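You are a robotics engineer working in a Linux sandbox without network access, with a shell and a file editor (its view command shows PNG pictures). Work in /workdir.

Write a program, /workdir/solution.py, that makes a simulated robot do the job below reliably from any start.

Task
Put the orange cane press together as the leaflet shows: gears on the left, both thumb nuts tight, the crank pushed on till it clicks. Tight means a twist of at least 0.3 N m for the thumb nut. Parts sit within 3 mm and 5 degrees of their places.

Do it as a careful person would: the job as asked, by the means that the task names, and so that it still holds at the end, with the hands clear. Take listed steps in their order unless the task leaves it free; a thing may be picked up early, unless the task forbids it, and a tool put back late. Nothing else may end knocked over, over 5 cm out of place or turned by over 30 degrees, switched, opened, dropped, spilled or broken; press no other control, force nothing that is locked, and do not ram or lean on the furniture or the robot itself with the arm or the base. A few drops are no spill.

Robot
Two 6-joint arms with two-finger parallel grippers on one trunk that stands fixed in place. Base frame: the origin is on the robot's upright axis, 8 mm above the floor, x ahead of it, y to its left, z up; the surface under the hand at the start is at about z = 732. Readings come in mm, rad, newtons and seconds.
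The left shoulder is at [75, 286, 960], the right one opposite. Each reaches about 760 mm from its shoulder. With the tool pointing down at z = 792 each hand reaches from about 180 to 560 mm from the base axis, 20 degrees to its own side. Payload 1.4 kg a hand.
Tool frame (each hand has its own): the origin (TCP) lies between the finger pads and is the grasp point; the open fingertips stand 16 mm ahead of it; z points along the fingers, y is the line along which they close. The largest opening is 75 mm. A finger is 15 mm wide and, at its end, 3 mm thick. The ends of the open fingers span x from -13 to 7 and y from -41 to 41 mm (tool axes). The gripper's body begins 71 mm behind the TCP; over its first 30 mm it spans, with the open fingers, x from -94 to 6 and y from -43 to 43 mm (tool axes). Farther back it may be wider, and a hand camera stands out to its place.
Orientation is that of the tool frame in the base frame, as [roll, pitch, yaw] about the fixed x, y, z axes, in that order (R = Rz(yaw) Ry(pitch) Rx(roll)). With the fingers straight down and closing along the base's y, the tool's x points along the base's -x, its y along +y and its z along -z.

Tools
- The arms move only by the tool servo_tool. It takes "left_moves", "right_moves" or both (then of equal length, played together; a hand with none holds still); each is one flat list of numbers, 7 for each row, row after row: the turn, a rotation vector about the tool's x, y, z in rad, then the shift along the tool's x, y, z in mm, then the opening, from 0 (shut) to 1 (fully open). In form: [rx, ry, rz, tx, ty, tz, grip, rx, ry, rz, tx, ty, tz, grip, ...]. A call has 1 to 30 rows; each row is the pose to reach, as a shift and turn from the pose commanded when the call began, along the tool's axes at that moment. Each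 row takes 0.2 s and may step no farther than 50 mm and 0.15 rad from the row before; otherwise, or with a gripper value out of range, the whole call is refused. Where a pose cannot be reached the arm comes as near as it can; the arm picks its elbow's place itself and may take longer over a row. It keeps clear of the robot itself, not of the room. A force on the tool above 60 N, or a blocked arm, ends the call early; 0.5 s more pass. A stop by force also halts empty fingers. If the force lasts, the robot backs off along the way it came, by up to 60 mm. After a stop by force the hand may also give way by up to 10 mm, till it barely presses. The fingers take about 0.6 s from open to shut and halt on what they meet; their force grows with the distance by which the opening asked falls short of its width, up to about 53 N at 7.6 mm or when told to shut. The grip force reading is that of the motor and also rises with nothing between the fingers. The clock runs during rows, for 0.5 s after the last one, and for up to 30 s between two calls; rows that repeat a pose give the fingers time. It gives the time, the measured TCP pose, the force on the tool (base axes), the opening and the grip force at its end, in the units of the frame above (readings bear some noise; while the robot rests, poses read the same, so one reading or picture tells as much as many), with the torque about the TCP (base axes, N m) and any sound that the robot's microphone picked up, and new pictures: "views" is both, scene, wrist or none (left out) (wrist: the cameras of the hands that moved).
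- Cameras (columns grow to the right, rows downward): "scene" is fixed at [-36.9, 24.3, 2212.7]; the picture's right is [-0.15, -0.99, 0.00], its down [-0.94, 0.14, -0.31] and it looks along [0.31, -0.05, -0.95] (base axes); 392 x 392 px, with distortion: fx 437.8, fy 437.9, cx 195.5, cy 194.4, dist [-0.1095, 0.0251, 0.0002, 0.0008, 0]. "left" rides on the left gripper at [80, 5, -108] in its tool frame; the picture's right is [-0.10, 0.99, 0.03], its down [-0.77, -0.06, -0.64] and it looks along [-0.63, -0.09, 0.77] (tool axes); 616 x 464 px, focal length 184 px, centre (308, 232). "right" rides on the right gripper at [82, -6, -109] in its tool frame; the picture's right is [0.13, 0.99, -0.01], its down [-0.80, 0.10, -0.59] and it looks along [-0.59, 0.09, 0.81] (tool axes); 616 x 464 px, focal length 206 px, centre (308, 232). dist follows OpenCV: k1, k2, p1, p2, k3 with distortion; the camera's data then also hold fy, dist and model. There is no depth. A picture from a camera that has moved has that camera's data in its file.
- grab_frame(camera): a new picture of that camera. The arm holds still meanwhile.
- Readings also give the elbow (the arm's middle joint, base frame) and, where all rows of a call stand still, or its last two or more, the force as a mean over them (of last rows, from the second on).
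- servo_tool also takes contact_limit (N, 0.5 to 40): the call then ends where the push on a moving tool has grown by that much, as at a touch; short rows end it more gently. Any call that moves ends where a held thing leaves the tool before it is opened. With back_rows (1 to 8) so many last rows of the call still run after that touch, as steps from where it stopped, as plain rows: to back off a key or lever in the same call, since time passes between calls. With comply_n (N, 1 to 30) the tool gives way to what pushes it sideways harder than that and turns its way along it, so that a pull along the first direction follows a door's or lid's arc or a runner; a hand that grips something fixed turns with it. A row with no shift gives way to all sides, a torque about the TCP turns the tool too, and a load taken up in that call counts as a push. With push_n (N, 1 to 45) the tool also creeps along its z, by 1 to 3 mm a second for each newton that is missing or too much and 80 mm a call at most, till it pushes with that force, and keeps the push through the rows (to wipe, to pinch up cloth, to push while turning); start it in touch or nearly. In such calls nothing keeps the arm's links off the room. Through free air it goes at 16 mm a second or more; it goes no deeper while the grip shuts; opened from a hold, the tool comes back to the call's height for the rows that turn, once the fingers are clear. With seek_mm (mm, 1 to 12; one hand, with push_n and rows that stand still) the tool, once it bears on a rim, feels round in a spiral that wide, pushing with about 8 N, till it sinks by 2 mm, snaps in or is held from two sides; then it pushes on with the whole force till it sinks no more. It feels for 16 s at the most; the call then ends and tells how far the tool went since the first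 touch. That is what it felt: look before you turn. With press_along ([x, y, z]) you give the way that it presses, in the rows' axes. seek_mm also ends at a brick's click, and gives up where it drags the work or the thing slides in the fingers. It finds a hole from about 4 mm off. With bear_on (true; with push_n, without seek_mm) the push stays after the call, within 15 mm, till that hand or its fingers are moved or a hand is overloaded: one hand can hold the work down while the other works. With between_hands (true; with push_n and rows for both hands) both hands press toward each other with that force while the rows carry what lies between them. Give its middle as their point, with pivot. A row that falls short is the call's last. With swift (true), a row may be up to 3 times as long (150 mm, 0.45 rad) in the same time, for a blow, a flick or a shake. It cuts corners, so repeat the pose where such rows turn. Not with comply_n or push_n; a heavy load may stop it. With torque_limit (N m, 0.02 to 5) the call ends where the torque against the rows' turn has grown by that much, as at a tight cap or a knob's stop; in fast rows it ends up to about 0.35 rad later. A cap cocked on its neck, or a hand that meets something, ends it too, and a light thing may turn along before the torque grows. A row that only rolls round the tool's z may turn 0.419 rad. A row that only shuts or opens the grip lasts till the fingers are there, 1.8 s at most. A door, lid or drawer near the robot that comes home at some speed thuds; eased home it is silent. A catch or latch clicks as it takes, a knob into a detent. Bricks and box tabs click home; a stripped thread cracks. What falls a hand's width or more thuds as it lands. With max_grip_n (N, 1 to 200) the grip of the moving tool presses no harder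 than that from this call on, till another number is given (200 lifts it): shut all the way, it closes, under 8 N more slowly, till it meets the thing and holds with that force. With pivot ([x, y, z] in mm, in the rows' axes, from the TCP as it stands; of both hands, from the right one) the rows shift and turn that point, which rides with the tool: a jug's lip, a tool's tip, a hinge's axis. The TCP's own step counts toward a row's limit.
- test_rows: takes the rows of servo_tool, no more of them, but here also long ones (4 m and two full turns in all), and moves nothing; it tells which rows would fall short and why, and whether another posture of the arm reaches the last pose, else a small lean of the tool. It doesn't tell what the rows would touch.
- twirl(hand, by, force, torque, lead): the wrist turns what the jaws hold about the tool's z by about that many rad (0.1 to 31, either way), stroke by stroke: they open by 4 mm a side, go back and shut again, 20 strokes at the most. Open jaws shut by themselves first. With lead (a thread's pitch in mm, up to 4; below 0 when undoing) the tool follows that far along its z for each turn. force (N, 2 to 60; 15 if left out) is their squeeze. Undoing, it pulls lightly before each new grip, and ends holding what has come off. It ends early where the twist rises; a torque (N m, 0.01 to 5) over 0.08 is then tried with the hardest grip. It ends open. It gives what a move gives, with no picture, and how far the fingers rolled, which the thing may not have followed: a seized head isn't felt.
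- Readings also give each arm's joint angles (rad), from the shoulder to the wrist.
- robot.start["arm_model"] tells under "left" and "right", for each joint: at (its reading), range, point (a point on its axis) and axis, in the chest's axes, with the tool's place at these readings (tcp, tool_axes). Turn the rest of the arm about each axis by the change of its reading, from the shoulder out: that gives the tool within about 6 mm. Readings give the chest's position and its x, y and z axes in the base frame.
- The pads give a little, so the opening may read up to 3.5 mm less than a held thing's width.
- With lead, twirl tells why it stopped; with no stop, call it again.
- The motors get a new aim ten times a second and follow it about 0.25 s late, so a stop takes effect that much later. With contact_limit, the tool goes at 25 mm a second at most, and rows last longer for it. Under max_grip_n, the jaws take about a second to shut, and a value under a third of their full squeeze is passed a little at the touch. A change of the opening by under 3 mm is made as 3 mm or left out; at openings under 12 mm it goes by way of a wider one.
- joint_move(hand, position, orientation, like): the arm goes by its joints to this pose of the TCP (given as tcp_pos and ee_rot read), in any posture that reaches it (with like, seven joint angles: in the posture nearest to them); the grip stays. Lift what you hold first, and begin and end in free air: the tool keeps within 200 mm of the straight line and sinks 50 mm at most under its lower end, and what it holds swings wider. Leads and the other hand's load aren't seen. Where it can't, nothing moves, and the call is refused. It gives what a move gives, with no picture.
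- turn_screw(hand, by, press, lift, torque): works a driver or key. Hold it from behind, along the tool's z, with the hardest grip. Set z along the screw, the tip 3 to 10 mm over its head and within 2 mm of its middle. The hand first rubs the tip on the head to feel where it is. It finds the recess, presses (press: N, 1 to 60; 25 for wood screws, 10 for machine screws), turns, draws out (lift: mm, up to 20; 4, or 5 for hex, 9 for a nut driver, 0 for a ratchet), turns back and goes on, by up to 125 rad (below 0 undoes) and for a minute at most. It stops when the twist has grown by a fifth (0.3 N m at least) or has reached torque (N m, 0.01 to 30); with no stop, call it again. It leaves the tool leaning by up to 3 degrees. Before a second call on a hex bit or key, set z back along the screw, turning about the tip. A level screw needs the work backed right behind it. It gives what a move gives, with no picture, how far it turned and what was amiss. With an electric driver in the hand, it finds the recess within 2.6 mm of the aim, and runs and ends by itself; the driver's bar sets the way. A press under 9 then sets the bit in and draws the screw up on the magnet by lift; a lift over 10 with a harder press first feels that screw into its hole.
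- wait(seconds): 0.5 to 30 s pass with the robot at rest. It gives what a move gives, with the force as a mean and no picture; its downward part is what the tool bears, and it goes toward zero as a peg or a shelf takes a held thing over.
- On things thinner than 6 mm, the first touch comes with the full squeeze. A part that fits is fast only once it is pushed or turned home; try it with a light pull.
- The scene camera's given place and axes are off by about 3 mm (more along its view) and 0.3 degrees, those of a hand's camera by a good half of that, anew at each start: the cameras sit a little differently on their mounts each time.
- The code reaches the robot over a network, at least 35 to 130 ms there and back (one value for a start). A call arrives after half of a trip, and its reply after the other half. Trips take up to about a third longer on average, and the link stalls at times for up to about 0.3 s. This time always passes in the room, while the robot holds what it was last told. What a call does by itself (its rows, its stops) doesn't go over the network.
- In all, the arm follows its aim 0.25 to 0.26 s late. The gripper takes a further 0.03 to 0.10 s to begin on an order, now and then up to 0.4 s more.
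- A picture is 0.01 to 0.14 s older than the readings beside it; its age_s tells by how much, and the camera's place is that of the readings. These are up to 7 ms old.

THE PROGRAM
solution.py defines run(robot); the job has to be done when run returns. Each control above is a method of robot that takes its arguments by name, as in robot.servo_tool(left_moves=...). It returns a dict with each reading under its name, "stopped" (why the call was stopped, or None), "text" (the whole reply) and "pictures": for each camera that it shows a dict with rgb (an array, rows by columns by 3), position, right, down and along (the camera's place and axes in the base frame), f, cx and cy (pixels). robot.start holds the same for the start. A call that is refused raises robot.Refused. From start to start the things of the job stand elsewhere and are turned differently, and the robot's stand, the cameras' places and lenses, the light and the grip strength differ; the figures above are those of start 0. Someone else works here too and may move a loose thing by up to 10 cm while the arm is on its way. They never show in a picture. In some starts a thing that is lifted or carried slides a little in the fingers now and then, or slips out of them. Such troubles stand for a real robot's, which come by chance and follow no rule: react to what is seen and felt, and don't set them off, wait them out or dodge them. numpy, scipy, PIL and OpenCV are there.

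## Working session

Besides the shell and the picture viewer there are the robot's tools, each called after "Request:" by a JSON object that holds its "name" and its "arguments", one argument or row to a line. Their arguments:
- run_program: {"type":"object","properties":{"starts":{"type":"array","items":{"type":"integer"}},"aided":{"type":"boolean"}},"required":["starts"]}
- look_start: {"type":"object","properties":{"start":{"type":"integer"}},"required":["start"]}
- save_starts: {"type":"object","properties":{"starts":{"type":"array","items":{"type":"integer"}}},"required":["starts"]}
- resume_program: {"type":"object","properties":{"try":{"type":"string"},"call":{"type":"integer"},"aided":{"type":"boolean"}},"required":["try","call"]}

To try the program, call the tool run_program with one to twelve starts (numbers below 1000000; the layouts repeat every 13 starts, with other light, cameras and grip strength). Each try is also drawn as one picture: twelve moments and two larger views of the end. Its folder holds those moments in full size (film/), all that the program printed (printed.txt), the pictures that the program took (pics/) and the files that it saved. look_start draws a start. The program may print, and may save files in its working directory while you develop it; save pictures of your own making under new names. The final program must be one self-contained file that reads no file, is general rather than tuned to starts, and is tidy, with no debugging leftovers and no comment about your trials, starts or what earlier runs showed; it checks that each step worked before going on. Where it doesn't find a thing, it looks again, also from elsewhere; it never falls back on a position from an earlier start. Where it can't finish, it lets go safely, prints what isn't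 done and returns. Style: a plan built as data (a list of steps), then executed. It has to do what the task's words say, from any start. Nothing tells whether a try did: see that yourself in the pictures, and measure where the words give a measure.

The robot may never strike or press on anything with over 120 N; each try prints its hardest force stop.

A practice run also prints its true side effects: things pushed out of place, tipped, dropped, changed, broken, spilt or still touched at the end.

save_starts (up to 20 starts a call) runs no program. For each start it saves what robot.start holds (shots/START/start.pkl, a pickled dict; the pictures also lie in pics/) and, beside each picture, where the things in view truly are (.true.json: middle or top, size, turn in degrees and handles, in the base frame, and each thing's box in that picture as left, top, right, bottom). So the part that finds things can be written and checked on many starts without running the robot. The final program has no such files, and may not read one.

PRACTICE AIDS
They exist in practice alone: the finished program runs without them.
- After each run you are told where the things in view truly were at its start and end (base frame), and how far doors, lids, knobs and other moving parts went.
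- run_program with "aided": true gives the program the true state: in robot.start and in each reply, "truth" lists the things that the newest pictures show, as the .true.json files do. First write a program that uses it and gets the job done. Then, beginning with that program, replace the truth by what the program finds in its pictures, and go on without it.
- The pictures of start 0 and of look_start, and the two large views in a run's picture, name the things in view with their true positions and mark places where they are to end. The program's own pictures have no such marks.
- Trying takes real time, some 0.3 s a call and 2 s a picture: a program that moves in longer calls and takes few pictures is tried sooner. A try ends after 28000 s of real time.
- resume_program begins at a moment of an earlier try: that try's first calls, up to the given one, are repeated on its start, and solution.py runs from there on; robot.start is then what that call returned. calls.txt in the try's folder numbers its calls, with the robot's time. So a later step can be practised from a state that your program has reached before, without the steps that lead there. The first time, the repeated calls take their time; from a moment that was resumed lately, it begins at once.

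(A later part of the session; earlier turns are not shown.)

```bash
cd /workdir && cat src/p9_work.py | sed -n 330,600p
```

```text
        return True

    def hover(self, thing, hand, tool):
        """Brings the shut fingers over a tool pose at a thing in the frame. Gives that pose, set right by a look."""
        hold = inv(thing.pose()) @ tool
        self.go(hand, raised(tool, 40 * Z), 0)
        self.look(hand)
        hand.settle(raised(thing.pose() @ hold, 40 * Z), tolerance(1.5, 1.5, 4, 2), tries=4)
        return thing.pose() @ hold

    def ease_in(self, pan, step):
        """Nudges a pan that rests on a stop, so that it drops between the stops. If it is amiss otherwise, it is taken out."""
        world = self.world
        x, _, z, _, pitch, _ = difference(pan.place.value, world.sized(step.seat))
        ahead = math.copysign(17, pitch - x * DEG / 2) - x
        way = ahead * world.frame.pose()[:3, 0]
        on_stop = z < 9 and (abs(x) > step.within[0] or z > step.within[2] or abs(pitch) > step.within[4])
        choice = on_stop and best_touch(world, pan, (-10 if ahead > 0 else 20) - PAN_EDGE, 14, way)
        if not choice:
            return self.take_out(pan, step)
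        choice[0].rake(self.hover(pan, *choice), way, 1.5)
        return True

    def mesh_gears(self, bearing, step):
        """Rolls the blue roller under a bearing that stands a tooth too high. If it is amiss otherwise, it is taken out."""
        world = self.world
        height = (bearing.place.value - world.sized(step.seat))[2, 3]
        if (height > 9 or bearing.refits > 2) and self.take_out(bearing, step):
            return True
        roller, way = world.find(BLUE)[0], -18 * world.frame.pose()[:3, 0]
        choice = best_touch(world, roller, 9, 20, way)
        if choice:
            choice[0].rake(self.hover(roller, *choice), way, 4)
        return bool(choice)

    def inspect(self, thing, step):
        """Looks for a thing on the way to its seat, from ever more sides if in doubt. Tells whether it is seen to sit amiss."""
        world, seat, errors = self.world, self.world.sized(step.seat), []
        places = raised(seat, np.vstack([np.arange(0, step.entry, 7)[:, None] * step.direction, *step.astray]))
        for count, hand in enumerate(2 * sorted(self.hands, key=lambda hand: hand not in self.out[:1]), 1):
            with contextlib.suppress(Setback):
                self.watch(hand, thing)
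                if world.locate([self.look(hand, thing)], thing, places, lambda _: spread(step.slack)) >= LIKELY:
                    errors.append(difference(thing.place.value, seat))
            seen = 2 * len(errors) >= count
            if seen and count >= step.looks and np.abs(np.median(errors, 0) / step.within).max() < 1:
                return False
        if seen:
            thing.place.value = displaced(seat, np.median(errors, 0))
        else:
            self.survey((thing.kind,))
            if len(world.find(thing.kind)) > ON_THE_TABLE.count(thing.kind):
                world.forget(thing)
                raise Setback(f"the {thing.kind.name} has fallen out")
        return seen

    def check_seat(self, thing, step):
        """Makes sure that a thing has come to its seat, and mends that if not."""
        thing.amiss = self.inspect(thing, step)
        thing.refits += thing.amiss
        if thing.amiss and thing.refits <= MOST_REFITS and step.mend(self, thing, step):
            raise Setback(f"the {thing.kind.name} did not sit right")
        self.world.hand_over(thing, self.world.frame, self.world.sized(step.seat), twist_spread(0.5, 0.01))
        thing.fitted = True

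    def centre_pan(self, pan, step):
        """Checks the pan's seat, draws it by its near wall to the middle of its play, and checks again."""
        self.check_seat(pan, step)
        world, back = self.world, -self.world.frame.pose()[:3, 0]
        choice = not pan.amiss and best_touch(world, pan, 24 - PAN_EDGE, 14, 15 * back, (0,))
        if choice:
            pan.fitted = False
            hand, tool = choice[0], self.hover(pan, *choice)
            way = next((mm for mm in np.arange(0, 25, 0.25)
                        if gap(gripper_shape(0), raised(tool, mm * back), pan.kind.shape, world.body(pan)) <= 0), 0)
            hand.feel(between(hand.pose(), tool, 4))
            for short, within in ((5, 2), (0, 0.6)):
                hand.settle(raised(tool, (way - short) * back), tolerance(within, 1.5, 2, 1.5), axes=tool, tries=5)
            hand.slide(raised(tool, 5 * Z), raised(tool, 50 * Z))
            self.check_seat(pan, step)

    def screw_down(self, nut, step):
        """Turns a nut down its stud, stroke by stroke, till it sits on the plate and is firm.

        Each stroke in a row that is soon stopped adds to its firmness; one that stalls or shows the twist, once more.
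        A nut that has had twice its turns is as firm as the pads can make it.
        """
        world, seat = self.world, self.world.sized(step.seat)
        hand, stroke = best_stroke(world, world.frame.pose() @ seat, nut)
        world.hand_over(nut, world.frame, raised(seat, THREAD_LENGTH * Z), twist_spread((0.4, 0.4, 4), (0.01, 0.01, 0.2)))
        hand.tried.append(nut.pose() @ stroke[0])
        self.go(hand, raised(hand.tried[-1], way_out(hand.tried[-1], 35)), opening_for(NUT_WIDTH))
        firmness = misses = 0
        for _ in range(round(4 * math.pi * THREAD_LENGTH / THREAD_PITCH / STROKE_STEP / (len(stroke) - 1))):
            self.belief.loosen(nut.place, twist_spread((0, 0, 1), (0, 0, 0.1)))
            misses += world.observe(self.look(hand, nut), nut) < LIKELY
            height = max(0, (nut.place.value - seat)[2, 3])
            if firmness >= FIRM or misses > 3:
                break
            tools = world.frame.pose() @ raised(seat, height * Z) @ stroke
            hand.slide(tools[0])
            if hand.settle(tools[0], tolerance(2, 2, 1.5, 3), tries=6) > 3:
                break
            hand.grip(0)
            gripped, before = abs(hand.width - NUT_WIDTH * world.scale) < 4, hand.pose()
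            stopped = gripped and not hand.rub(tools[1:], 5 * (height > 6), torque_limit=TIGHT)
            turned = difference(before, hand.pose())[5] / DEG if stopped else np.inf
            signs = int(turned < 38) + int(turned < 11 or -hand.torque[2] > 0.8 * TIGHT)
            firmness = firmness + signs if signs else 0
            misses += 2 * (not gripped)
            hand.grip(opening_for(NUT_WIDTH))
            path = hand.joints(tools)
            hand.glide(path[norm(path - hand.q).argmin()::-1], 50)
        else:
            firmness = FIRM
        hand.slide(raised(hand.pose(), way_out(hand.pose(), 35)))
        nut.fitted = firmness >= FIRM and height < 3
        if not nut.fitted:
            self.inspect(nut, step)
            raise Setback("the nut did not go down tight")

    def advance(self, step, planner):
        """Does the next thing that the step needs. Tells whether the step is done."""
        world = self.world
        parts = [thing for thing in world.find(step.kind) if not thing.fitted]
        if not parts:
            raise Setback(f"no {step.kind.name} is seen")
        thing = min(parts, key=lambda part: (part.carrier is world.table, norm(origin(part.pose() - world.frame.pose()))))
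        if thing.carrier is world.table:
            self.pick(thing, planner)
        elif thing.carrier is world.frame:
            step.finish(self, thing, step)
        else:
            try:
                self.look_at_load(thing, afresh=True)
                release, spot = planner.best_place(thing)
            except Setback:
                self.put_back(thing)
                raise
            if spot is None:
                step.fit(self, thing.carrier, thing, step, release)
            else:
                self.set_down(thing.carrier, thing, *spot)
        return thing.fitted

    def held_things(self):
        return [thing for thing in self.world.things if thing.carrier in self.hands]

    def take_stock(self, step, in_doubt):
        """Looks for what has slipped from the fingers, and over the table if in doubt or if no part for the step is known."""
        world, seat = self.world, self.world.sized(step.seat)
        for thing in self.held_things():
            if thing.carrier.opening or thing.carrier.width <= EMPTY:
                thing.carrier.release(12)
                if thing.last_hold and norm(origin(world.frame.pose() @ seat - thing.pose())[:2]) < 30:
                    world.hand_over(thing, world.frame, seat, twist_spread(1.5, 0.03))
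                    self.inspect(thing, step)
                else:
                    world.forget(thing)
                    self.survey()
        if (in_doubt and not self.held_things()) or all(thing.fitted for thing in world.find(step.kind)):
            self.survey()

    def carry_out(self, step):
        planner, in_a_row = None, 0
        for hand in self.hands:
            hand.tried.clear()
        for _ in range(MOST_MOVES):
            try:
                self.take_stock(step, in_a_row % 3 == 2)
                planner = planner or Planner(self.world, step)
                if self.advance(step, planner):
                    return True
                in_a_row = 0
            except (Setback, self.robot.Refused) as setback:
                in_a_row += 1
                print(f"{step.title}: {setback}")
        for thing in self.held_things():
            with contextlib.suppress(Setback, self.robot.Refused):
                self.put_back(thing)
        return False


# ------------------------------------------------------------------------------------- the plan

@dataclass(eq=False)
class Step:
    """One part to fit. It comes to its `seat` in the frame against `direction`, and meets its guides `entry` before.

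    It is lined up there within `aim`, held in one of the `attitudes`, and let go one of the `drops` short of the seat,
    with room for a `shove`. Then it is looked for along that way and at the places `astray` from the seat, give or take
    `slack`; if it is not `within` these limits of the seat, that is mended.
    """
    title: str
    kind: Kind
    seat: np.ndarray
    attitudes: np.ndarray
    entry: float
    aim: np.ndarray
    play: float
    hover: float = 38
    drops: tuple = (0,)
    direction: tuple = (0, 0, 1)
    stops: tuple = ()
    shove: float = 0
    retake: tuple = (0, 0, 0)
    within: tuple = tuple(tolerance(4, 4, 5, 7))
    slack: tuple = tuple(tolerance(1.5, 1.5, 2.5, 2.3))
    looks: int = 1
    astray: tuple = ()
    probe: float = 8
    tries: int = 12
    fit: callable = Worker.lower_in
    let_go: callable = Worker.let_go
    finish: callable = Worker.check_seat
    mend: callable = Worker.take_out

    def __post_init__(self):
        self.direction = np.array(self.direction, float)
        which, self.drops = grid(np.arange(len(self.attitudes)), self.drops)
        self.releases = raised(self.seat @ self.attitudes[which], self.drops[:, None] * self.direction)


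EITHER_WAY = turn("z", np.array([0, math.pi]))
FAR_EDGE_UP = np.vstack([shift(-PAN_EDGE - 6) @ turn("y", -tilt * DEG) @ shift(PAN_EDGE) @ EITHER_WAY for tilt in (25, 30, 35, 40)])


def bearing_steps(kind, height, drops, **more):
    return [Step(f"{side} {kind.name}", kind, shift(0, -SIDES[side] * CHEEK_Y, height), EITHER_WAY, POST_TOP - height,
                 tolerance(0.9, 0.45, 3.5, (1.8, 1.8, 1.0)), 1.0, drops=drops, **more) for side in SIDES]


def roller_step(kind, height):
    return Step(kind.name, kind, shift(z=height), turn("y", ANY_TURN), POST_TOP + 22 - height, tolerance(2.5, 1.5, 5, 1.5), 2.0, 30, (1, 5), stops=(30,))


def nut_step(side):
    seat = shift(SIDES[side] * STUD_X, -SIDES[side] * CHEEK_Y, POST_TOP + PLATE_THICKNESS)
    return Step(f"{side} thumb nut", NUT, seat, turn("z", ANY_TURN), STUD_TOP - seat[2, 3], tolerance(0.4, 0.4, 3.5, (1.5, 1.5, 8)), 0.8, 25,
                (THREAD_LENGTH,), finish=Worker.screw_down)


PLAN = [
    Step("juice pan", PAN, shift(z=BASE_TOP), FAR_EDGE_UP, POST_TOP - BASE_TOP - 9, tolerance(3.0, 1.2, 5, 1.5), 2.0, 25,
         (7,), stops=(60, 16), probe=14, shove=20, retake=(13, 0, 3),
         let_go=Worker.shove_home, finish=Worker.centre_pan, mend=Worker.ease_in,
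         astray=tuple((side * x, 0, 3.5) for side in (-1, 1) for x in range(11, 60, 7)),
         slack=tolerance(2.5, 1.5, 0.8, (0.6, 2.3, 2.3)), within=tolerance(3.2, 1.3, 1.5, (4, 1.7, 4)), looks=4),
    *bearing_steps(BRASS, SLOT_FOOT, (24, 32, 40, 48, 56, 64)),
    roller_step(GREEN, GREEN_AXIS),
    *bearing_steps(WHITE, GREEN_AXIS, (0, 8, 16, 24, 56)),
    roller_step(BLUE, BLUE_AXIS),
    *bearing_steps(BLACK, BLUE_AXIS, (8, 14), within=tolerance(4, 4, 2.8, 7), mend=Worker.mesh_gears),
    Step("top plate", PLATE, shift(z=POST_TOP), EITHER_WAY, STUD_TOP - POST_TOP, tolerance(0.55, 0.55, 3, (1.3, 1.3, 0.4)), 1.2, 25),
    *map(nut_step, SIDES),
    Step("crank", CRANK, shift(0, 18 - BLUE_END, BLUE_AXIS + 2), turn("y", np.arange(-90, 91, 15) * DEG), 18,
         tolerance(0.4, 3.5, 0.4, (1.2, 5, 1.2)), 1.0, 25, direction=(0, -1, 0), probe=15, tries=36, fit=Worker.push_on),
]


def run(robot):
    worker = Worker(robot)
    with contextlib.suppress(Setback, robot.Refused):
        worker.begin()
    undone = list(itertools.dropwhile(worker.carry_out, PLAN))
    with contextlib.suppress(Setback, robot.Refused):
        worker.park()
    faults = [thing.kind.name for thing in worker.world.things if thing.fitted and thing.amiss] + [step.title for step in undone]
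    print("Not done: " + ", ".join(faults) if faults else "The press is put together.")
```

```bash
cd /workdir && cat src/p8_planner.py
```

```text
# ------------------------------------------------------------------------------------- planning

FAR = 25
HAND_OVER_COST = 4.0
IDLE_WAY = 20
STROKE_STEP = 7.5 * DEG
WRIST_ROLLS = np.arange(-90, 91, 45) * DEG
PARKED = (-70, 290, 1040, 15)
HEEL = (-92, 0, -55, 1)


def stance(side, inwards, radius, height, tilt):
    """Joint angles for a tool place that is given round the arm's own base, in degrees and mm."""
    azimuth = SIDES[side] * inwards * DEG
    x, y, _ = arm_base(side) + radius * turn("z", azimuth)[:3, 0]
    return inverse(side, tool_pose((x, y, height), azimuth, tilt * DEG))


def gap(a, A, b, B):
    """The clearance between two shapes at their poses, up to FAR."""
    least = FAR
    for shape, other, T in ((a, b, inv(B) @ A), (b, a, inv(A) @ B)):
        points = apply(T, shape.skin)
        points = points[((points > other.low - FAR) & (points < other.high + FAR)).all(1)]
        if len(points):
            least = min(least, other.distance(points).min())
    return least


def cheapest(costs, toll, patience=40, best=np.inf):
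    """About the least sum of cost and toll below `best`, and its index. Tolls are never negative and dear to work out."""
    choice = None
    for flat in np.argsort(costs, axis=None)[:patience]:
        index = np.unravel_index(flat, costs.shape)
        if costs[index] >= best - 0.3:
            break
        total = costs[index] + toll(*index)
        if total < best:
            best, choice = total, index
    return best, choice


def way_out(tool, length=60):
    """The way by which a tool leaves a thing on the table: half upwards, half backwards."""
    return length * unit(Z - tool[..., :3, 2])


class Room:
    """What an arm has to keep clear of while the other one is parked, or at the postures `beside` it."""

    def __init__(self, world, hand, ignored=None, beside=None):
        self.hand, self.floor, self.tolls = hand, origin(world.table.pose())[2], {}
        self.load = [(thing.kind.bulk, inv(hand.pose()) @ world.body(thing)) for thing in world.things if thing.carrier is hand]
        self.obstacles = [(SHELF, shift(8, 0, 8))] + [(thing.kind.bulk, world.body(thing)) for thing in world.things
                                                      if thing.carrier is not hand and thing is not ignored]
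        self.obstacles += [body for q in beside or [stance(hand.partner.side, *PARKED)] for body in hand.partner.bodies(q, FULL_OPENING)]
        corners = [apply(T, shape.corners) for shape, T in self.obstacles]
        self.low, self.high = np.array([c.min(0) for c in corners]), np.array([c.max(0) for c in corners])

    def clearance(self, bodies):
        """The least gap between these bodies and any obstacle, and their height over the table."""
        least, lowest = FAR, np.inf
        for shape, T in bodies:
            corners = apply(T, shape.corners)
            lowest = min(lowest, corners[:, 2].min())
            for i in np.flatnonzero(((corners.max(0) > self.low - FAR) & (corners.min(0) < self.high + FAR)).all(1)):
                if least > 0:
                    least = min(least, gap(shape, T, *self.obstacles[i]))
        return least, lowest - self.floor

    def arm_clearance(self, q, opening, load=()):
        """The same for the arm at a posture. The robot keeps off its shelf as if the fingers were fully open."""
        tool = self.hand.pose(q)
        least, height = self.clearance(self.hand.bodies(q, opening) + [(shape, tool @ T) for shape, T in load])
        return min(least, gap(gripper_shape(FULL_OPENING), forward(self.hand.side, q), SHELF, np.eye(4))), height

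    def strain(self, tools, ways):
        """The cost of standing at these tool poses and at the ends of their ways; infinite out of reach."""
        hand, ways = self.hand, np.broadcast_to(ways, origin(tools).shape)
        cost = np.full(tools.shape[:-2], np.inf)
        heights = tools[..., 2, :] @ np.c_[hand.bracket.value[:, 3], HEEL] - self.floor
        able = (tools[..., 2, 2] < -0.3) & (heights > (22, 3)).all(-1) & (norm(origin(tools) - arm_base(hand.side)) < 770)
        if able.any():
            spare = np.minimum(*(leeway(hand.joints(T, 1)) for T in (tools[able], raised(tools[able], ways[able]))))
            cost[able] = np.where(spare > 0.035, 0.06 / spare, np.inf) + 14 * (1 + tools[able][:, 2, 2])**2
            for T in hand.tried:
                cost[able] += 3 * np.exp(-np.square((tools[able] - T) / (0.6, 0.6, 0.6, 50)).sum((1, 2)))
        return cost

    def crowding(self, tool, way, opening):
        """The cost of how close the arm comes to things on a straight way; infinite if it touches."""
        key = np.r_[tool[:3, :3].ravel() * 50, origin(tool), way, opening].round().astype(int).tobytes()
        if key not in self.tolls:
            least = FAR
            for q in self.hand.joints(raised(tool, way * np.linspace(0, 1, 1 + math.ceil(norm(way) / 25))[:, None])):
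                if least > 1:
                    clear, height = self.arm_clearance(q, opening)
                    least = min(least, clear, 4 * height)
            self.tolls[key] = 8 / min(least, 12) - 8 / 12 if least > 1 else np.inf
        return self.tolls[key]

    def freedom(self, q, opening):
        clear, height = self.arm_clearance(q, opening, self.load)
        return min(clear, height / 3)

    def escapes(self, q):
        """Postures above or behind q, for a route to pass."""
        T = forward(self.hand.side, q)
        near = [q] + [inverse(self.hand.side, raised(T, way)) for way in (50 * Z, 110 * Z, -60 * T[:3, 2], -130 * T[:3, 2])]
        found = np.array([p - (0, lift, 0, 0, 0, 0) for p in near for lift in (0, 0.12, 0.3, 0.55)])[1:]
        return found[leeway(found) > 0.02]

    def route(self, goal, opening, caution=0.7):
        """Joint waypoints from where the arm is to the goal, ever clearer of everything away from the ends."""
        ends = np.array([self.hand.q, goal])
        nodes = np.vstack([ends, *map(self.escapes, ends)])
        at_ends = np.array([self.freedom(q, opening) for q in ends])

        def passable(q):
            allowed = (np.minimum(at_ends - 1.5, caution * at_ends) + 0.2 * caution**2 * norm((q - ends) * LEVERS)).min()
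            return self.freedom(q, opening) > min(allowed, FAR - 3)

        nodes = nodes[[passable(q) for q in nodes]]
        lengths = norm((nodes[:, None] - nodes) * LEVERS) + 20
        tested = set()
        while True:
            total, before = dijkstra(lengths, indices=1, return_predecessors=True)
            if np.isinf(total[0]) and caution > 0.3:
                return self.route(goal, opening, 0.6 * caution)
            if np.isinf(total[0]):
                raise Setback("there is no clear way for the arm")
            way = [0]
            while way[-1] != 1:
                a, b = way[-1], before[way[-1]]
                if (a, b) not in tested and not all(map(passable, np.linspace(nodes[a], nodes[b], 2 + int(lengths[a, b] / 22))[1:-1])):
                    lengths[a, b] = lengths[b, a] = np.inf
                    break
                tested.add((a, b))
                way.append(b)
            else:
                return nodes[way[1:]]


def insight(shape, eye, bodies):
    """How sharply the edges seen from an eye fix the pose of a shape. Eye and bodies are given in its frame."""
    edges = shape.edges_seen(eye, 100)
    edges = edges[in_sight(eye, edges[:, 0], bodies)]
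    rays = edges[:, 0] - eye
    across = np.cross(rays, edges[:, 1])
    slope = np.c_[unit(across), np.cross(edges[:, 0] - shape.centre, unit(across)) / shape.radius]
    return slope.T * (5e6 * edges[:, 4, 2] * norm(across) / norm(rays)**4) @ slope


def best_view(world, hand, thing, beside=None):
    """The tool pose from which a hand's camera adds most to what the other hand's camera sees of a thing."""
    room, shape, body = Room(world, hand, beside=beside), thing.kind.shape, world.body(thing)
    middle = apply(body, [shape.centre])[0]
    bearing = math.atan2(*(middle - arm_base(hand.side))[1::-1])
    aside, above, far = grid(np.arange(-100, 101, 20) * DEG, np.array([8, 25, 45, 65]) * DEG, (130, 170, 220, 290, 380))
    eyes = middle + origin(turn("z", bearing + aside) @ turn("y", above) @ shift(-far))
    aside, tilt, roll = grid((-0.5, 0, 0.5), (0.1, 0.45, 0.8), np.arange(-1.5, 1.6, 0.5))
    attitudes = tool_pose((0, 0, 0), bearing + aside, tilt, roll)
    tools = raised(attitudes, eyes[:, None] - origin(attitudes @ hand.lens))
    middles = apply(inv(tools), [middle]).reshape(-1, 3)
    framed = (unit(apply(inv(hand.lens), middles))[:, 2] > 0.8) & ~gripper_shape(FULL_OPENING).hides(origin(hand.lens), middles, 15)
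    costs = np.where(framed.reshape(len(eyes), -1), room.strain(tools, 0 * Z) / 3, np.inf)
    others = [(other.kind.shape, world.body(other)) for other in world.things if other is not thing]
    others = [(other, inv(body) @ T, 0.5) for other, T in others + hand.partner.bodies(hand.partner.q, hand.partner.width) * bool(beside)]
    known = np.eye(6) / 25 + 0.2 * bool(beside) * insight(shape, origin(inv(body) @ hand.partner.pose() @ hand.partner.lens), ())
    for i in np.flatnonzero(np.isfinite(costs.min(1))):
        costs[i] += 3 * math.log(np.trace(inv(known + insight(shape, apply(inv(body), eyes[i:i + 1])[0], others))))
    _, choice = cheapest(costs, lambda *i: np.inf if room.freedom(hand.joints(tools[i]), FULL_OPENING) < FAR - 1 else 0, 2000)
    if choice is None:
        raise Setback(f"the {thing.kind.name} cannot be looked at")
    return tools[choice]


def best_stroke(world, seat, nut):
    """The hand and its tool poses, in the frame of a nut's seat, for the easiest clockwise stroke about the stud."""
    holds = world.sized(np.array([T for T, _, _ in grips((0, 0, 15.5), ALONG_Y, NUT_WIDTH)]))
    tools = turn("z", -STROKE_STEP * np.arange(72)) @ holds[:, None]
    rooms = [Room(world, hand, nut) for hand in world.arms]
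    strains = np.array([room.strain(seat @ tools, 14 * Z) for room in rooms])
    counts = np.arange(5, 26, 4)
    costs = np.array([[strains[..., first:first + count].mean(-1) + 60 / count for first in range(48)] for count in counts])

    def toll(length, first, h, hold):
        start = seat @ tools[hold, first:first + 1]
        if np.isinf(rooms[h].strain(start, THREAD_LENGTH * Z + way_out(start, 35))[0]):
            return np.inf
        return max(rooms[h].crowding(seat @ tool, 0 * Z, NUT_WIDTH + 16) for tool in tools[hold, first:first + counts[length]:2]) / 2

    _, choice = cheapest(costs, toll, 1500)
    if choice is None:
        raise Setback("the nut cannot be turned")
    length, first, h, hold = choice
    return world.arms[h], tools[hold, first:first + counts[length]]


def easiest_drag(world, thing, tips, way, costs=0):
    """The cost, and the hand with its tool pose, for dragging a thing a way, out of poses for each hand's shut fingertips."""
    rooms, tools = [Room(world, hand, thing) for hand in world.arms], tips @ shift(z=-2 * PAD)
    strains = np.array([room.strain(T, 40 * Z) + room.strain(raised(T, way), 50 * Z) for room, T in zip(rooms, tools)])

    def toll(h, i):
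        if gap(gripper_shape(0), raised(tools[h, i], 7 * Z), thing.kind.shape, world.body(thing)) < 2:
            return np.inf
        return rooms[h].crowding(tools[h, i], way, 0) + rooms[h].crowding(raised(tools[h, i], 45 * Z), way, 0)

    cost, choice = cheapest(strains / 2 + costs, toll, 1500)
    return cost, choice and (world.arms[choice[0]], tools[choice])


def beyond_edges(shape, body, tops, ahead):
    """Points at the height of these tops of a shape that have one of its edges a little ahead of them."""
    points = (tops - np.arange(16, 41, 6)[:, None, None] * ahead).reshape(-1, 3)
    here, left, right = (shape.distance(apply(inv(body), points - 4 * Z + along * ahead + aside * np.cross(Z, ahead)))
                         for along, aside in ((0, 0), (24, 4), (24, -4)))
    return points[(here > 14) & (left < 0) & (right < 0)]


def best_fingerhold(world, thing, way):
    """The same with the fingertips on top of the thing, so that it is not upset.

    The tips may slide on a flat top, so they reach over an edge if they can.
    """
    body, shape = world.body(thing), thing.kind.shape
    middle = apply(body, [shape.centre])[0]
    tops = apply(body, shape.faces[0][shape.faces[1] @ body[2, :3] > 0.7])
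    points = np.vstack([tops, beyond_edges(shape, body, tops, unit(way))])
    loaded = points + 0.25 * (points[:, 2:] - world.table.pose()[2, 3]) * unit(way)
    which, tilt, roll = grid(np.arange(len(points)), np.arange(-12, 61, 8) * DEG, WRIST_ROLLS)
    tips = [tool_pose(points[which].T, math.atan2(*(middle - arm_base(side))[1::-1]), tilt, roll) for side in SIDES]
    lopsided = norm((loaded[which] - middle)[:, :2]) / shape.radius
    return easiest_drag(world, thing, tips, way, 6 * lopsided**2 + 9 * (which < len(tops)))


def best_touch(world, thing, x, z, way, rolls=WRIST_ROLLS):
    """The hand, and its tool pose with the fingertips at an x and z of a thing in the frame, to draw them a way."""
    y, tilt, roll = grid(np.arange(-24, 25, 12), np.arange(4, 50, 8) * DEG, rolls)
    tips = thing.pose() @ world.sized(tool_pose((x, y, z), 0, tilt, roll))
    return easiest_drag(world, thing, [tips, tips], way, np.abs(y) / 20)[1]


def free_spots(world, thing, rests):
    """Poses for a thing on bare table in front of the robot, and what each costs."""
    kind, bare = thing.kind, world.table_top & (world.trust == 1)
    for other in world.things:
        if other is not thing:
            bare &= 1 - world.footprint(other)
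    x, y, yaw = grid(np.arange(280, 620, 20), np.arange(-440, 450, 20), np.arange(0, 360, 30) * DEG)
    poses, prices = [], []
    for rest in map(world.sized, rests):
        places = shift(x, y) @ turn("z", yaw) @ shift(*-apply(rest, [kind.shape.centre])[0, :2]) @ rest
        spare = sample(depth_in(bare), cell(apply(places, kind.bulk.skin[::4]))).min(1)
        costs = np.where(spare > 15, 35 / np.clip(spare, 1, 70), np.inf) + np.hypot(x - 380, y) / 300
        for _ in range(100 if len(rests) < 3 else 48):
            i = costs.argmin()
            poses.append(world.table.pose() @ places[i])
            prices.append(costs[i])
            costs[(np.hypot(x - x[i], y - y[i]) < 85) & (yaw == yaw[i])] = np.inf
    return np.array(poses), np.array(prices)


def opening_for(width):
    return min(width + 18, FULL_OPENING)


class Planner:
    """Chooses hands, grips and, where need be, spots to set a thing down on its way to a step's seat.

    `lying` is what it should cost to finish by each hand, from each spot, with each grip.
    """

    def __init__(self, world, step):
        self.world, self.step = world, step
        poses, widths, self.grip_costs = map(np.array, zip(*step.kind.grips))
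        self.grips, self.widths = world.sized(poses), widths * world.scale
        self.rooms = self.seat_costs = self.spots = self.prices = self.tips = self.lying = None

    def best_seat(self, room, grip, width):
        """The cost and the number of the easiest release."""
        step, frame = self.step, self.world.frame.pose()
        ways = (step.entry + step.hover - step.drops)[:, None] * self.world.scale * (frame[:3, :3] @ step.direction)
        tools = frame @ shift(step.shove) @ self.world.sized(step.releases) @ grip
        return cheapest(step.drops / 20 + room.strain(tools, ways), lambda i: room.crowding(tools[i], ways[i], width + 6))

    def prospects(self, thing):
        """What it should cost to finish once either hand holds the thing by each grip."""
        self.rooms = [Room(self.world, hand, thing) for hand in self.world.arms]
        if self.seat_costs is None or np.isinf(self.seat_costs).all():
            self.seat_costs = np.array([[self.best_seat(room, *grip)[0] for grip in zip(self.grips, self.widths)] for room in self.rooms])
        if np.isinf(self.seat_costs).all():
            raise Setback("the seat is out of reach")
        kind, pose = thing.kind, thing.pose() if thing.carrier is self.world.table else thing.home
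        rests, self.tips = kind.falls if kind in (GREEN, BLUE) else kind.rests, np.zeros(1)
        if kind.tip and pose[2, 2] < 0.9:
            rests, self.tips = kind.rests + kind.falls, np.array([0, -kind.tip, kind.tip])
        self.spots, self.prices = free_spots(self.world, thing, rests)
        strains = np.array([self.laying(room, self.grips)[1] for room in self.rooms])
        held = self.seat_costs
        for _ in range(4):
            self.lying = (self.prices + HAND_OVER_COST)[:, None] + strains[..., 0] + (self.grip_costs + held)[:, None]
            held = np.minimum(self.seat_costs, (strains.min(-1) + self.lying.min((0, 2))[:, None]).min(1))
        return held

    def laying(self, room, grips):
        """The tool poses that set the thing down, by spot, grip and how far it is tipped, and their costs."""
        tipped = grips[:, None] @ shift(z=PAD) @ turn("y", self.tips) @ shift(z=-PAD)
        tools = shift(z=12 * np.abs(self.tips)) @ self.spots[:, None, None] @ tipped
        return tools, room.strain(tools, 45 * Z) + 2 * np.abs(self.tips)

    def pick_toll(self, rooms, pose, h, g):
        tool = pose @ self.grips[g]
        return rooms[h].crowding(tool, way_out(tool), opening_for(self.widths[g]))

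    def best_spot(self, room, grip, width, limit, patience):
        """The cost to finish by way of the best spot, if it is below the limit, and that spot with its tool pose."""
        (tools, strains), hoped = self.laying(room, grip[None]), self.lying.min((0, 2))

        def toll(i, *how):
            crowding = room.crowding(tools[i][how], way_out(tools[i][how]), opening_for(width))
            if np.isinf(crowding):
                return crowding
            return crowding + cheapest(self.lying[:, i], functools.partial(self.pick_toll, self.rooms, self.spots[i]), 20)[0] - hoped[i]

        cost, choice = cheapest(hoped[:, None, None] + strains, toll, patience, limit)
        return cost, choice and (self.spots[choice[0]], tools[choice])

    def best_grip(self, thing, favourites=()):
        """The hand, its tool pose, the grip and its width by which to pick the thing up, or None."""
        kind, held = thing.kind, self.prospects(thing)
        poses = thing.pose() @ turn("z", np.array(kind.turns))
        tools = poses[:, None] @ self.grips
        rooms = [Room(self.world, hand) for hand in self.world.arms]
        strains = [room.strain(tools, way_out(tools)) + (room.hand not in favourites) / 2 for room in rooms]

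        def toll(h, t, g):
            crowding = self.pick_toll(rooms, poses[t], h, g)
            if np.isinf(crowding):
                return crowding
            return crowding + self.best_spot(self.rooms[h], self.grips[g], self.widths[g], self.seat_costs[h, g], 8)[0] - held[h, g]

        _, choice = cheapest((held + self.grip_costs)[:, None] + kind.turn_cost * np.abs(kind.turns)[:, None] + strains, toll, 1500)
        return choice and (self.world.arms[choice[0]], tools[choice[1:]], self.grips[choice[2]], self.widths[choice[2]])

    def best_pull(self, thing):
        """The hand, its tool pose and its straight stroke by which to drag a thing to where it is easier to grip."""
        world, (bearing, length) = self.world, grid(ANY_TURN, (40, 80, 120))
        ways = length[:, None] * turn("z", bearing)[:, :3, 0]
        strokes = ways + IDLE_WAY * unit(ways)
        ends = apply(world.body(thing), [thing.kind.shape.centre]) + ways
        costs = length / 100 + (norm(ends[:, None] - origin(self.spots)) / 50 + self.prices).min(1)
        costs[sample(depth_in(world.table_top & (AREA_X > 200)), cell(ends)[None])[0] < 40] = np.inf
        for i in np.flatnonzero(np.isfinite(costs)):
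            path = raised(world.body(thing), np.arange(20, length[i] + IDLE_WAY + 1, 10)[:, None] * unit(ways[i]))
            clear = min(self.rooms[0].clearance([(thing.kind.bulk, T)])[0] for T in path)
            costs[i] += 12 / max(clear, 4) + 2 * max(4 - clear, 0)

        def toll(i):
            pose = raised(thing.pose(), ways[i])
            strains = np.array([room.strain(pose @ self.grips, 45 * Z) for room in self.rooms])
            gripping = cheapest(strains, functools.partial(self.pick_toll, self.rooms, pose), best=5)[0]
            return gripping + best_fingerhold(world, thing, strokes[i])[0] / 3

        _, choice = cheapest(costs, toll, len(ways))
        if choice is None:
            raise Setback(f"the {thing.kind.name} is out of reach")
        return *best_fingerhold(world, thing, strokes[choice])[1], strokes[choice]

    def best_place(self, thing):
        """Where the hand that holds the thing should put it: the number of a release, or else a spot on the table."""
        self.prospects(thing)
        hand, grip = thing.carrier, inv(thing.place.value)
        room = self.rooms[self.world.arms.index(hand)]
        seat_cost, seat = self.best_seat(room, grip, hand.width)
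        _, spot = self.best_spot(room, grip, hand.width, seat_cost - 2, 100)
        if spot:
            return None, spot
        if not seat:
            raise Setback(f"there is no place to put the {thing.kind.name}")
        self.seat_costs = None
        return seat[0], None
```

```bash
cd /workdir && cat src/p7_hand.py src/p4_things.py
```

```text
# ------------------------------------------------------------------------------- moving a hand

FULL_OPENING = 75
LIGHT_TOUCH = 11
MOST_BEND = 0.475
LEVERS = np.array([450, 450, 350, 250, 200, 130])
STIFFNESS = 1000 * np.array([80, 80, 80, 10, 10, 10])
ROWS_LATE = np.array([0.3, 0.3, 0.3, 1, 1, 1])
USUAL_DRAG = DEG * np.array([[-0.45, -1.25, -0.9, -0.72, -0.6, -0.6], [0.36, 1.15, 1.1, 0.65, 0.52, 0.52]])
SCATTER, LAST_SCATTER = DEG * np.array([[0.05, 0.08, 0.1, 0.07, 0.05, 0.05], [0, 0.05, 0.4, 0.1, 0.05, 0]])
JOINT_SETS = np.array(list(itertools.product((0.0, 1.0), repeat=6)))[1:]


class Setback(Exception):
    """Something did not go as meant; the step goes on from how things are now."""


def tolerance(x, y, z, degrees):
    return np.r_[x, y, z, np.ones(3) * degrees * DEG]


def paced(waypoints, mm):
    """Rows along joint waypoints that start and end gently, about `mm` apart."""
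    q = np.array(waypoints)
    along = np.r_[0, np.cumsum(norm(np.diff(q, axis=0) * LEVERS))]
    at = along[-1] * (1 - np.cos(np.linspace(0, math.pi, math.ceil(along[-1] / mm) + 2)[1:])) / 2
    return np.stack([np.interp(at, along, joint) for joint in q.T], 1)


def subdivided(side, q, longest):
    """The rows after the first, cut up where they are more than so many plain rows long, and the pieces of each."""
    T = forward(side, q)
    steps = difference(T[1:], T[:-1])
    pieces = 1 + (np.maximum(norm(steps[:, :3]) / 45, norm(steps[:, 3:]) / 0.14) / longest).astype(int)
    return np.vstack([np.linspace(a, b, n + 1)[1:] for a, b, n in zip(q, q[1:], pieces)]), pieces


class Hand(Arm):
    """Drives an arm. A joint stirs only once its aim leads by its drag (backwards, forwards).

    That drag and the `weight` of the load, which hangs at `load_point` in the tool frame, are learnt.
    Tool poses that were `tried` in a step are shunned for the rest of it.
    """

    def __init__(self, robot, side, belief):
        super().__init__(side, belief, robot.start, robot.start["pictures"][side])
        self.robot, self.aim, self.opening = robot, self.q, self.width
        self.drag, self.clicks, self.torque = USUAL_DRAG.copy(), 0, np.zeros(3)
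        self.tried = []
        self.bear(0.0)

    def bear(self, weight, point=(0, 0, 0)):
        self.weight, self.weight_variance, self.load_point = weight, (0.5 * weight)**2, shift(*point)

    def picture(self):
        return self.robot.grab_frame(camera=self.side)["pictures"][self.side]

    def rest_here(self):
        """Sets the aim to where the arm is, so that it is known again. An elbow that is stretched out is bent a little."""
        short = max(STRETCHED + 0.2 - self.q[2], 0)
        self.aim = self.q + short * np.array([0, -0.6, 1, -0.4, 0, 0])
        T = forward(self.side, self.aim)
        with contextlib.suppress(self.robot.Refused):
            self.take(self.robot.joint_move(hand=self.side, position=origin(T).tolist(), like=np.insert(self.aim, 2, 0).tolist(),
                                            orientation=Rotation.from_matrix(T[:3, :3]).as_euler("xyz").tolist()))

    def play(self, aims, openings=None, **limits):
        """Plays rows of joint aims and openings in mm. Tells whether they ran through without meeting a limit."""
        aims = np.clip(aims, np.maximum(JOINT_LOW, (-9, -9, STRETCHED + 0.15, -9, -9, -9)), JOINT_HIGH)
        aims, pieces = subdivided(self.side, np.vstack([self.aim, aims]), 1 if limits else 3)
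        openings = np.repeat(np.clip(self.opening if openings is None else openings, 0 * pieces, FULL_OPENING), pieces)
        for first in range(0, len(aims), 30):
            chunk, grip = aims[first:first + 30], openings[first:first + 30]
            rows = untwist(inv(forward(self.side, self.aim)) @ forward(self.side, chunk))
            moves = np.c_[rows[:, 3:], rows[:, :3], grip / FULL_OPENING].ravel().tolist()
            reply = self.robot.servo_tool(**{self.side + "_moves": moves}, **(limits or {"swift": True}))
            self.take(reply)
            self.aim, self.opening, self.torque = chunk[-1], grip[-1], reply[self.side + "_moment"]
            self.clicks += bool(re.search("heard.*(snap|click)", reply["text"]))
            if reply["stopped"] or "out of reach" in reply["text"]:
                self.partner.take(reply)
                self.partner.rest_here()
                self.rest_here()
                slipped = "left the tool" in reply["text"]
                if slipped and self.opening:
                    done = first + norm(chunk - self.q).argmin()
                    return self.play(aims[done:], openings[done:], **limits)
                if limits and not slipped:
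                    return False
                raise Setback(f"the {self.side} arm stopped short: {reply['stopped'] or 'out of reach'}")
        return True

    def bend(self, q, force, point):
        """The lead of the aims at which a point that rides with the tool exerts a force."""
        return force @ jacobian(self.side, q, point)[:3] / STIFFNESS

    def band(self, q):
        """The leads between which the joints stick. Their drag grows as the arm reaches out."""
        growth = 1 + np.array([0, 0.5, 0.3, 0.45, 0, 0]) * (gravity_load(q)[1] - 0.95)
        return self.drag * growth + self.bend(q, self.weight * Z, self.load_point)

    def lead(self, q, direction=0.0):
        """How far the aims should lead for joints that move this way (-1 to 1)."""
        back, forth = self.band(q)
        return (back + forth) / 2 + 0.46 * (forth - back) * direction

    def grip(self, opening):
        self.play([self.q + self.lead(self.q)] * 3, opening)

    def release(self, spare):
        """Opens the fingers by that much, and takes the aims back just as the load goes."""
        laden = self.q + self.lead(self.q)
        self.bear(0.0)
        self.play([laden] + [self.q + self.lead(self.q)] * 3, self.width + spare)

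    def aims(self, path):
        steps = np.diff([self.q, *path, path[-1]], axis=0)
        leads = [self.lead(q, np.tanh(step / (0.005 * DEG))) for q, step in zip(path, steps)]
        return path + leads + ROWS_LATE * np.vstack([(steps[:-2] + steps[1:-1]) / 2, np.zeros(6)])

    def glide(self, waypoints, mm=35, opening=None, **limits):
        self.drag = (self.drag + USUAL_DRAG) / 2
        self.play(self.aims(paced([self.q, *waypoints], mm)), opening, **limits)

    def weigh(self, before):
        """Learns the weight of the load from how the joints trail after a move through free air."""
        moved = np.abs(self.q - before) > DEG
        surplus = (self.aim - self.q - self.lead(self.q, 1.08 * np.sign(self.q - before)))[moved]
        slope = self.bend(self.q, Z, self.load_point)[moved]
        self.weight_variance /= 1 + self.weight_variance * slope @ slope / (0.3 * DEG)**2
        self.weight += self.weight_variance * slope @ surplus / (0.3 * DEG)**2

    def line(self, *poses):
        """Joint waypoints for straight ways between tool poses."""
        return list(self.joints(np.vstack([between(A, B, 8) for A, B in zip(poses, poses[1:])])))

    def slide(self, *poses, mm=12):
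        self.glide(self.line(self.pose(), *poses), mm)

    def feel(self, poses):
        """Follows tool poses row by row, but stops at a light touch."""
        return self.play(self.aims(self.joints(np.array(poses))), contact_limit=LIGHT_TOUCH)

    def rub(self, poses, press, **limits):
        """Follows tool poses while the fingertips press down."""
        path = self.joints(np.vstack([poses, poses[-1:]]))
        return self.play(self.aims(path) + [self.bend(q, -press * Z, shift(z=PAD)) for q in path], **limits)

    def rake(self, tool, way, press):
        """Brings the fingertips down to a tool pose, draws them along a way and lifts them."""
        self.feel(between(self.pose(), tool, 4))
        self.rub(np.vstack([[tool] * 3, between(tool, raised(tool, way), 5)]), press)
        self.slide(raised(tool, way + 50 * Z))

    def push(self, force, point):
        """Exerts a force, and no torque, at a point that rides with the tool."""
        way = np.linalg.solve(jacobian(self.side, self.q, point), np.r_[force, 0, 0, 0])
        bend = self.bend(self.q, force, point)
        self.play([self.q + self.lead(self.q, np.tanh(600 * way)) + bend / max(1, np.abs(bend).max() / MOST_BEND)] * 3)

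    def arc(self, direction, point):
        """The one of the two shoulder joints that moves a point most nearly this way, as joint turns and way for each mm."""
        motion = jacobian(self.side, self.q, point)[:3, :2].T
        joint = np.abs(unit(motion) @ direction).argmax()
        return np.eye(6)[joint] / (motion[joint] @ direction), motion[joint] / (motion[joint] @ direction)

    def swing(self, turns):
        """Turns joints slowly while the others stick, which is the truest move the arm can make."""
        return self.play(self.aims(np.linspace(self.q, self.q + turns, 9)[1:]), contact_limit=LIGHT_TOUCH)

    def pulse(self, turns):
        """Turns some joints a little by a short push past their drag."""
        q, direction = self.q, np.sign(turns)
        which, yielding = ((direction > 0).astype(int), np.arange(6)), np.array([0.6, 1.3, 1.2, 0.8, 0.5, 0.5])
        push = q + np.where(direction, self.band(q)[which] + turns / yielding, self.lead(q))
        self.play([push, push, q + turns + self.lead(q)])
        gone = (self.q - q) * direction
        missing = (np.abs(turns) - gone) / yielding * np.where(gone > 0.04 * DEG, 0.6, 1.0)
        self.drag[which] += direction * np.clip(missing, -0.4 * DEG, 0.3 * DEG)

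    def settle(self, goal, within, point=np.eye(4), axes=np.eye(4), tries=8):
        """Brings a frame that rides with the tool to a goal, within a tolerance along the given axes."""
        weigh, drag = np.kron(np.eye(2), inv(axes[:3, :3])) / within[:, None], self.drag.copy()
        for left in range(tries, -1, -1):
            error = weigh @ difference(goal, self.pose() @ point)
            miss = np.abs(error).max()
            if miss < 1 or not left:
                self.drag = self.drag if miss < 2 else (self.drag + 2 * drag) / 3
                return miss
            J = weigh @ jacobian(self.side, self.q, point)
            used = J.T * JOINT_SETS[:, :, None]
            turns = np.linalg.solve(used @ used.swapaxes(1, 2) + spread(0.15 * norm(J.T)), used @ error[:, None])[..., 0]
            scatter = JOINT_SETS * norm(J.T) * np.hypot(SCATTER + LAST_SCATTER / left**2, 0.15 * turns)
            self.pulse(np.clip(turns[np.hypot(norm(turns @ J.T - error), norm(scatter)).argmin()], -2 * DEG, 2 * DEG))
# ----------------------------------------------------------------------------- kinds of things

PAD = 8
LEANS = np.arange(-55, 56, 5) * DEG
ALL_ROUND = np.r_[LEANS, np.arange(60, 301, 10) * DEG]
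ANY_TURN = np.arange(0, 360, 15) * DEG


def grips(point, closing, width, leans=LEANS, cost=0.0, half=(0, 0, 0)):
    """(tool pose, width, cost) for each lean about the y of `closing`, with the camera on either side.

    The middle of the pads lies at the point, or by `half` out from it towards the hand.
    """
    poses = closing @ turn("y", leans) @ POINTING_DOWN
    poses = shift(*(point - poses[:, :3, 2] * half).T) @ poses @ shift(z=-PAD)
    return [(T @ turn("z", flip), width, cost) for T in poses for flip in (0, math.pi)]


ALONG_Y, ALONG_X = np.eye(4), turn("z", math.pi / 2)


@dataclass(eq=False)
class Kind:
    """`bulk` is the shape to keep clear of and `period` the range of turns on the table that look different.

    `rests` are the usual ways to lie there and `falls` the others. Let go within `tip` of one, the thing drops into it.
    It can be gripped as if it were turned by any of the `turns`: being round, or since the fingers square it up.
    Turned over by `flip`, it looks nearly the same but does not fit.
    """
    name: str
    shape: Shape
    grips: list = ()
    bulk: Shape = None
    period: float = math.pi
    rests: tuple = (np.eye(4),)
    falls: tuple = ()
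    tip: float = 0.0
    flip: np.ndarray = None
    turns: tuple = (0,)
    turn_cost: float = 12.0
    scaled: bool = True
    weight: float = 0.2
    balance: tuple = (0, 0, 10)

    def __post_init__(self):
        self.bulk = self.bulk or self.shape


def bearing_kind(name, colour, weight, height, cradle_up, cradle_down):
    middle = np.array([0, 0, height / 2])
    holds = (grips(middle, ALONG_Y, 25, ALL_ROUND, 0.3, (10, 0, max(height / 2 - 10.5, 2.5)))
             + grips(middle, ALONG_Y, 25, ALL_ROUND, 0.0, (5, 0, max(height / 2 - 16, 0.5)))
             + grips(middle, ALONG_X, 40, ALL_ROUND, 2.0, (0, 0, max(height / 2 - 14, 1.5))))
    falls = [shift(z=12.5) @ turn("x", side * math.pi / 2) @ shift(*-middle) for side in (1, -1)]
    falls += [shift(z=20) @ turn("y", side * math.pi / 2) @ shift(*-middle) for side in (1, -1)]
    flip = shift(z=height) @ turn("y", math.pi) if cradle_up != cradle_down else None
    falls += [flip] * (flip is not None)
    return Kind(name, bearing_shape(colour, height, cradle_up, cradle_down), holds, dark_shape(6, box(20, 12.5, (0, height))),
                falls=tuple(falls), tip=0.5 * math.atan2(25, height), flip=flip, turns=np.arange(-28, 29, 14) * DEG, weight=weight)


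def roller_kind(colour, end):
    holds = [grip for roll in (-15, -8, 0, 8, 15) for y, cost in ((-14, 0.8), (6, 0.0), (24, 0.5)) for grip in
             grips((0, y, 0), turn("y", roll * DEG) @ ALONG_X, 44, LEANS[1::2], cost + (roll / 10)**2, abs(roll) / 6)]
    holds += grips((0, 80.5, 0), ALONG_Y, 12, LEANS[1::2], 6.0, 16.5)
    bulk = dark_shape(8, *(lathe([(a, r), (b, r)], "y", sides=8) for a, b, r in ((-44, 44, 23), (-end, 75, 6.5), (74, 87, 27))))
    return Kind(colour + " gear roller", Shape(roller_solids(colour, end), 3), holds, bulk, 2 * math.pi,
                (shift(z=REST_AXIS),), (shift(z=23.5),), weight=4.8, balance=(0, 6, 0))


def pan_kind():
    holds = [grip for side in (-1, 1) for along in (-15, 0, 15) for grip in
             grips((side * 54, along, 16.5), ALONG_X, 2, cost=abs(along) / 40) + grips((along, side * 46, 16.5), ALONG_Y, 2, cost=abs(along) / 40)]
    return Kind("juice pan", pan_shape(), holds, weight=1.6)


def plate_kind():
    holds = [grip for y in (-13, 0, 13) for grip in grips((0, y, 19.5), ALONG_X, 15.5, cost=abs(y) / 8)]
    return Kind("top plate", plate_shape(), holds + grips((0, 0, 20.5), ALONG_Y, 43, cost=1.0), weight=2.0)


def nut_kind():
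    holds = grips((0, 0, 9.5), ALONG_Y, NUT_WIDTH, ALL_ROUND, half=(1, 0, 3.5))
    falls = (shift(z=NUT_HEIGHT) @ turn("y", math.pi), *(shift(-side * 10, 0, NUT_WIDTH / 2) @ turn("y", side * math.pi / 2) for side in (1, -1)))
    return Kind("thumb nut", nut_shape(), holds, falls=falls, tip=22 * DEG, flip=shift(z=NUT_HEIGHT + 5) @ turn("y", math.pi),
                turns=ANY_TURN[:12], turn_cost=0.0)


def crank_kind():
    holds = [grip for z, cost in ((-23, 0.0), (-30, 0.8), (-45, 2.5)) for grip in grips((0, -24, z), ALONG_Y, 8, np.arange(0, 360, 7.5) * DEG, cost)]
    rests = tuple(shift(z=12) @ turn("y", side * math.pi / 2) for side in (1, -1))
    return Kind("crank", crank_shape(), holds, None, 2 * math.pi, rests, weight=1.5, balance=(0, -28, -36))


FRAME = Kind("frame", frame_shape())
LEAFLET = Kind("leaflet", Shape([("print", prism([(-95, 0), (53, 265), (96, 0)], "y", (-210, 210)))], 8), scaled=False)
REST = Kind("roller rest", Shape(rest_solids(), 3), scaled=False)
GREEN, BLUE = roller_kind("green", GREEN_END), roller_kind("blue", BLUE_END)
PAN, PLATE, NUT, CRANK = pan_kind(), plate_kind(), nut_kind(), crank_kind()
BRASS = bearing_kind("brass bearing", "yellow", 1.0, BRASS_HEIGHT, 1, 0)
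WHITE = bearing_kind("white bearing", "white", 0.5, WHITE_HEIGHT, 1, 1)
BLACK = bearing_kind("black bearing", "dark", 0.4, BLACK_HEIGHT, 0, 1)
ON_THE_TABLE = (NUT, NUT, PLATE, GREEN, BLUE, PAN, BLACK, BLACK, CRANK, BRASS, BRASS, WHITE, WHITE)
```

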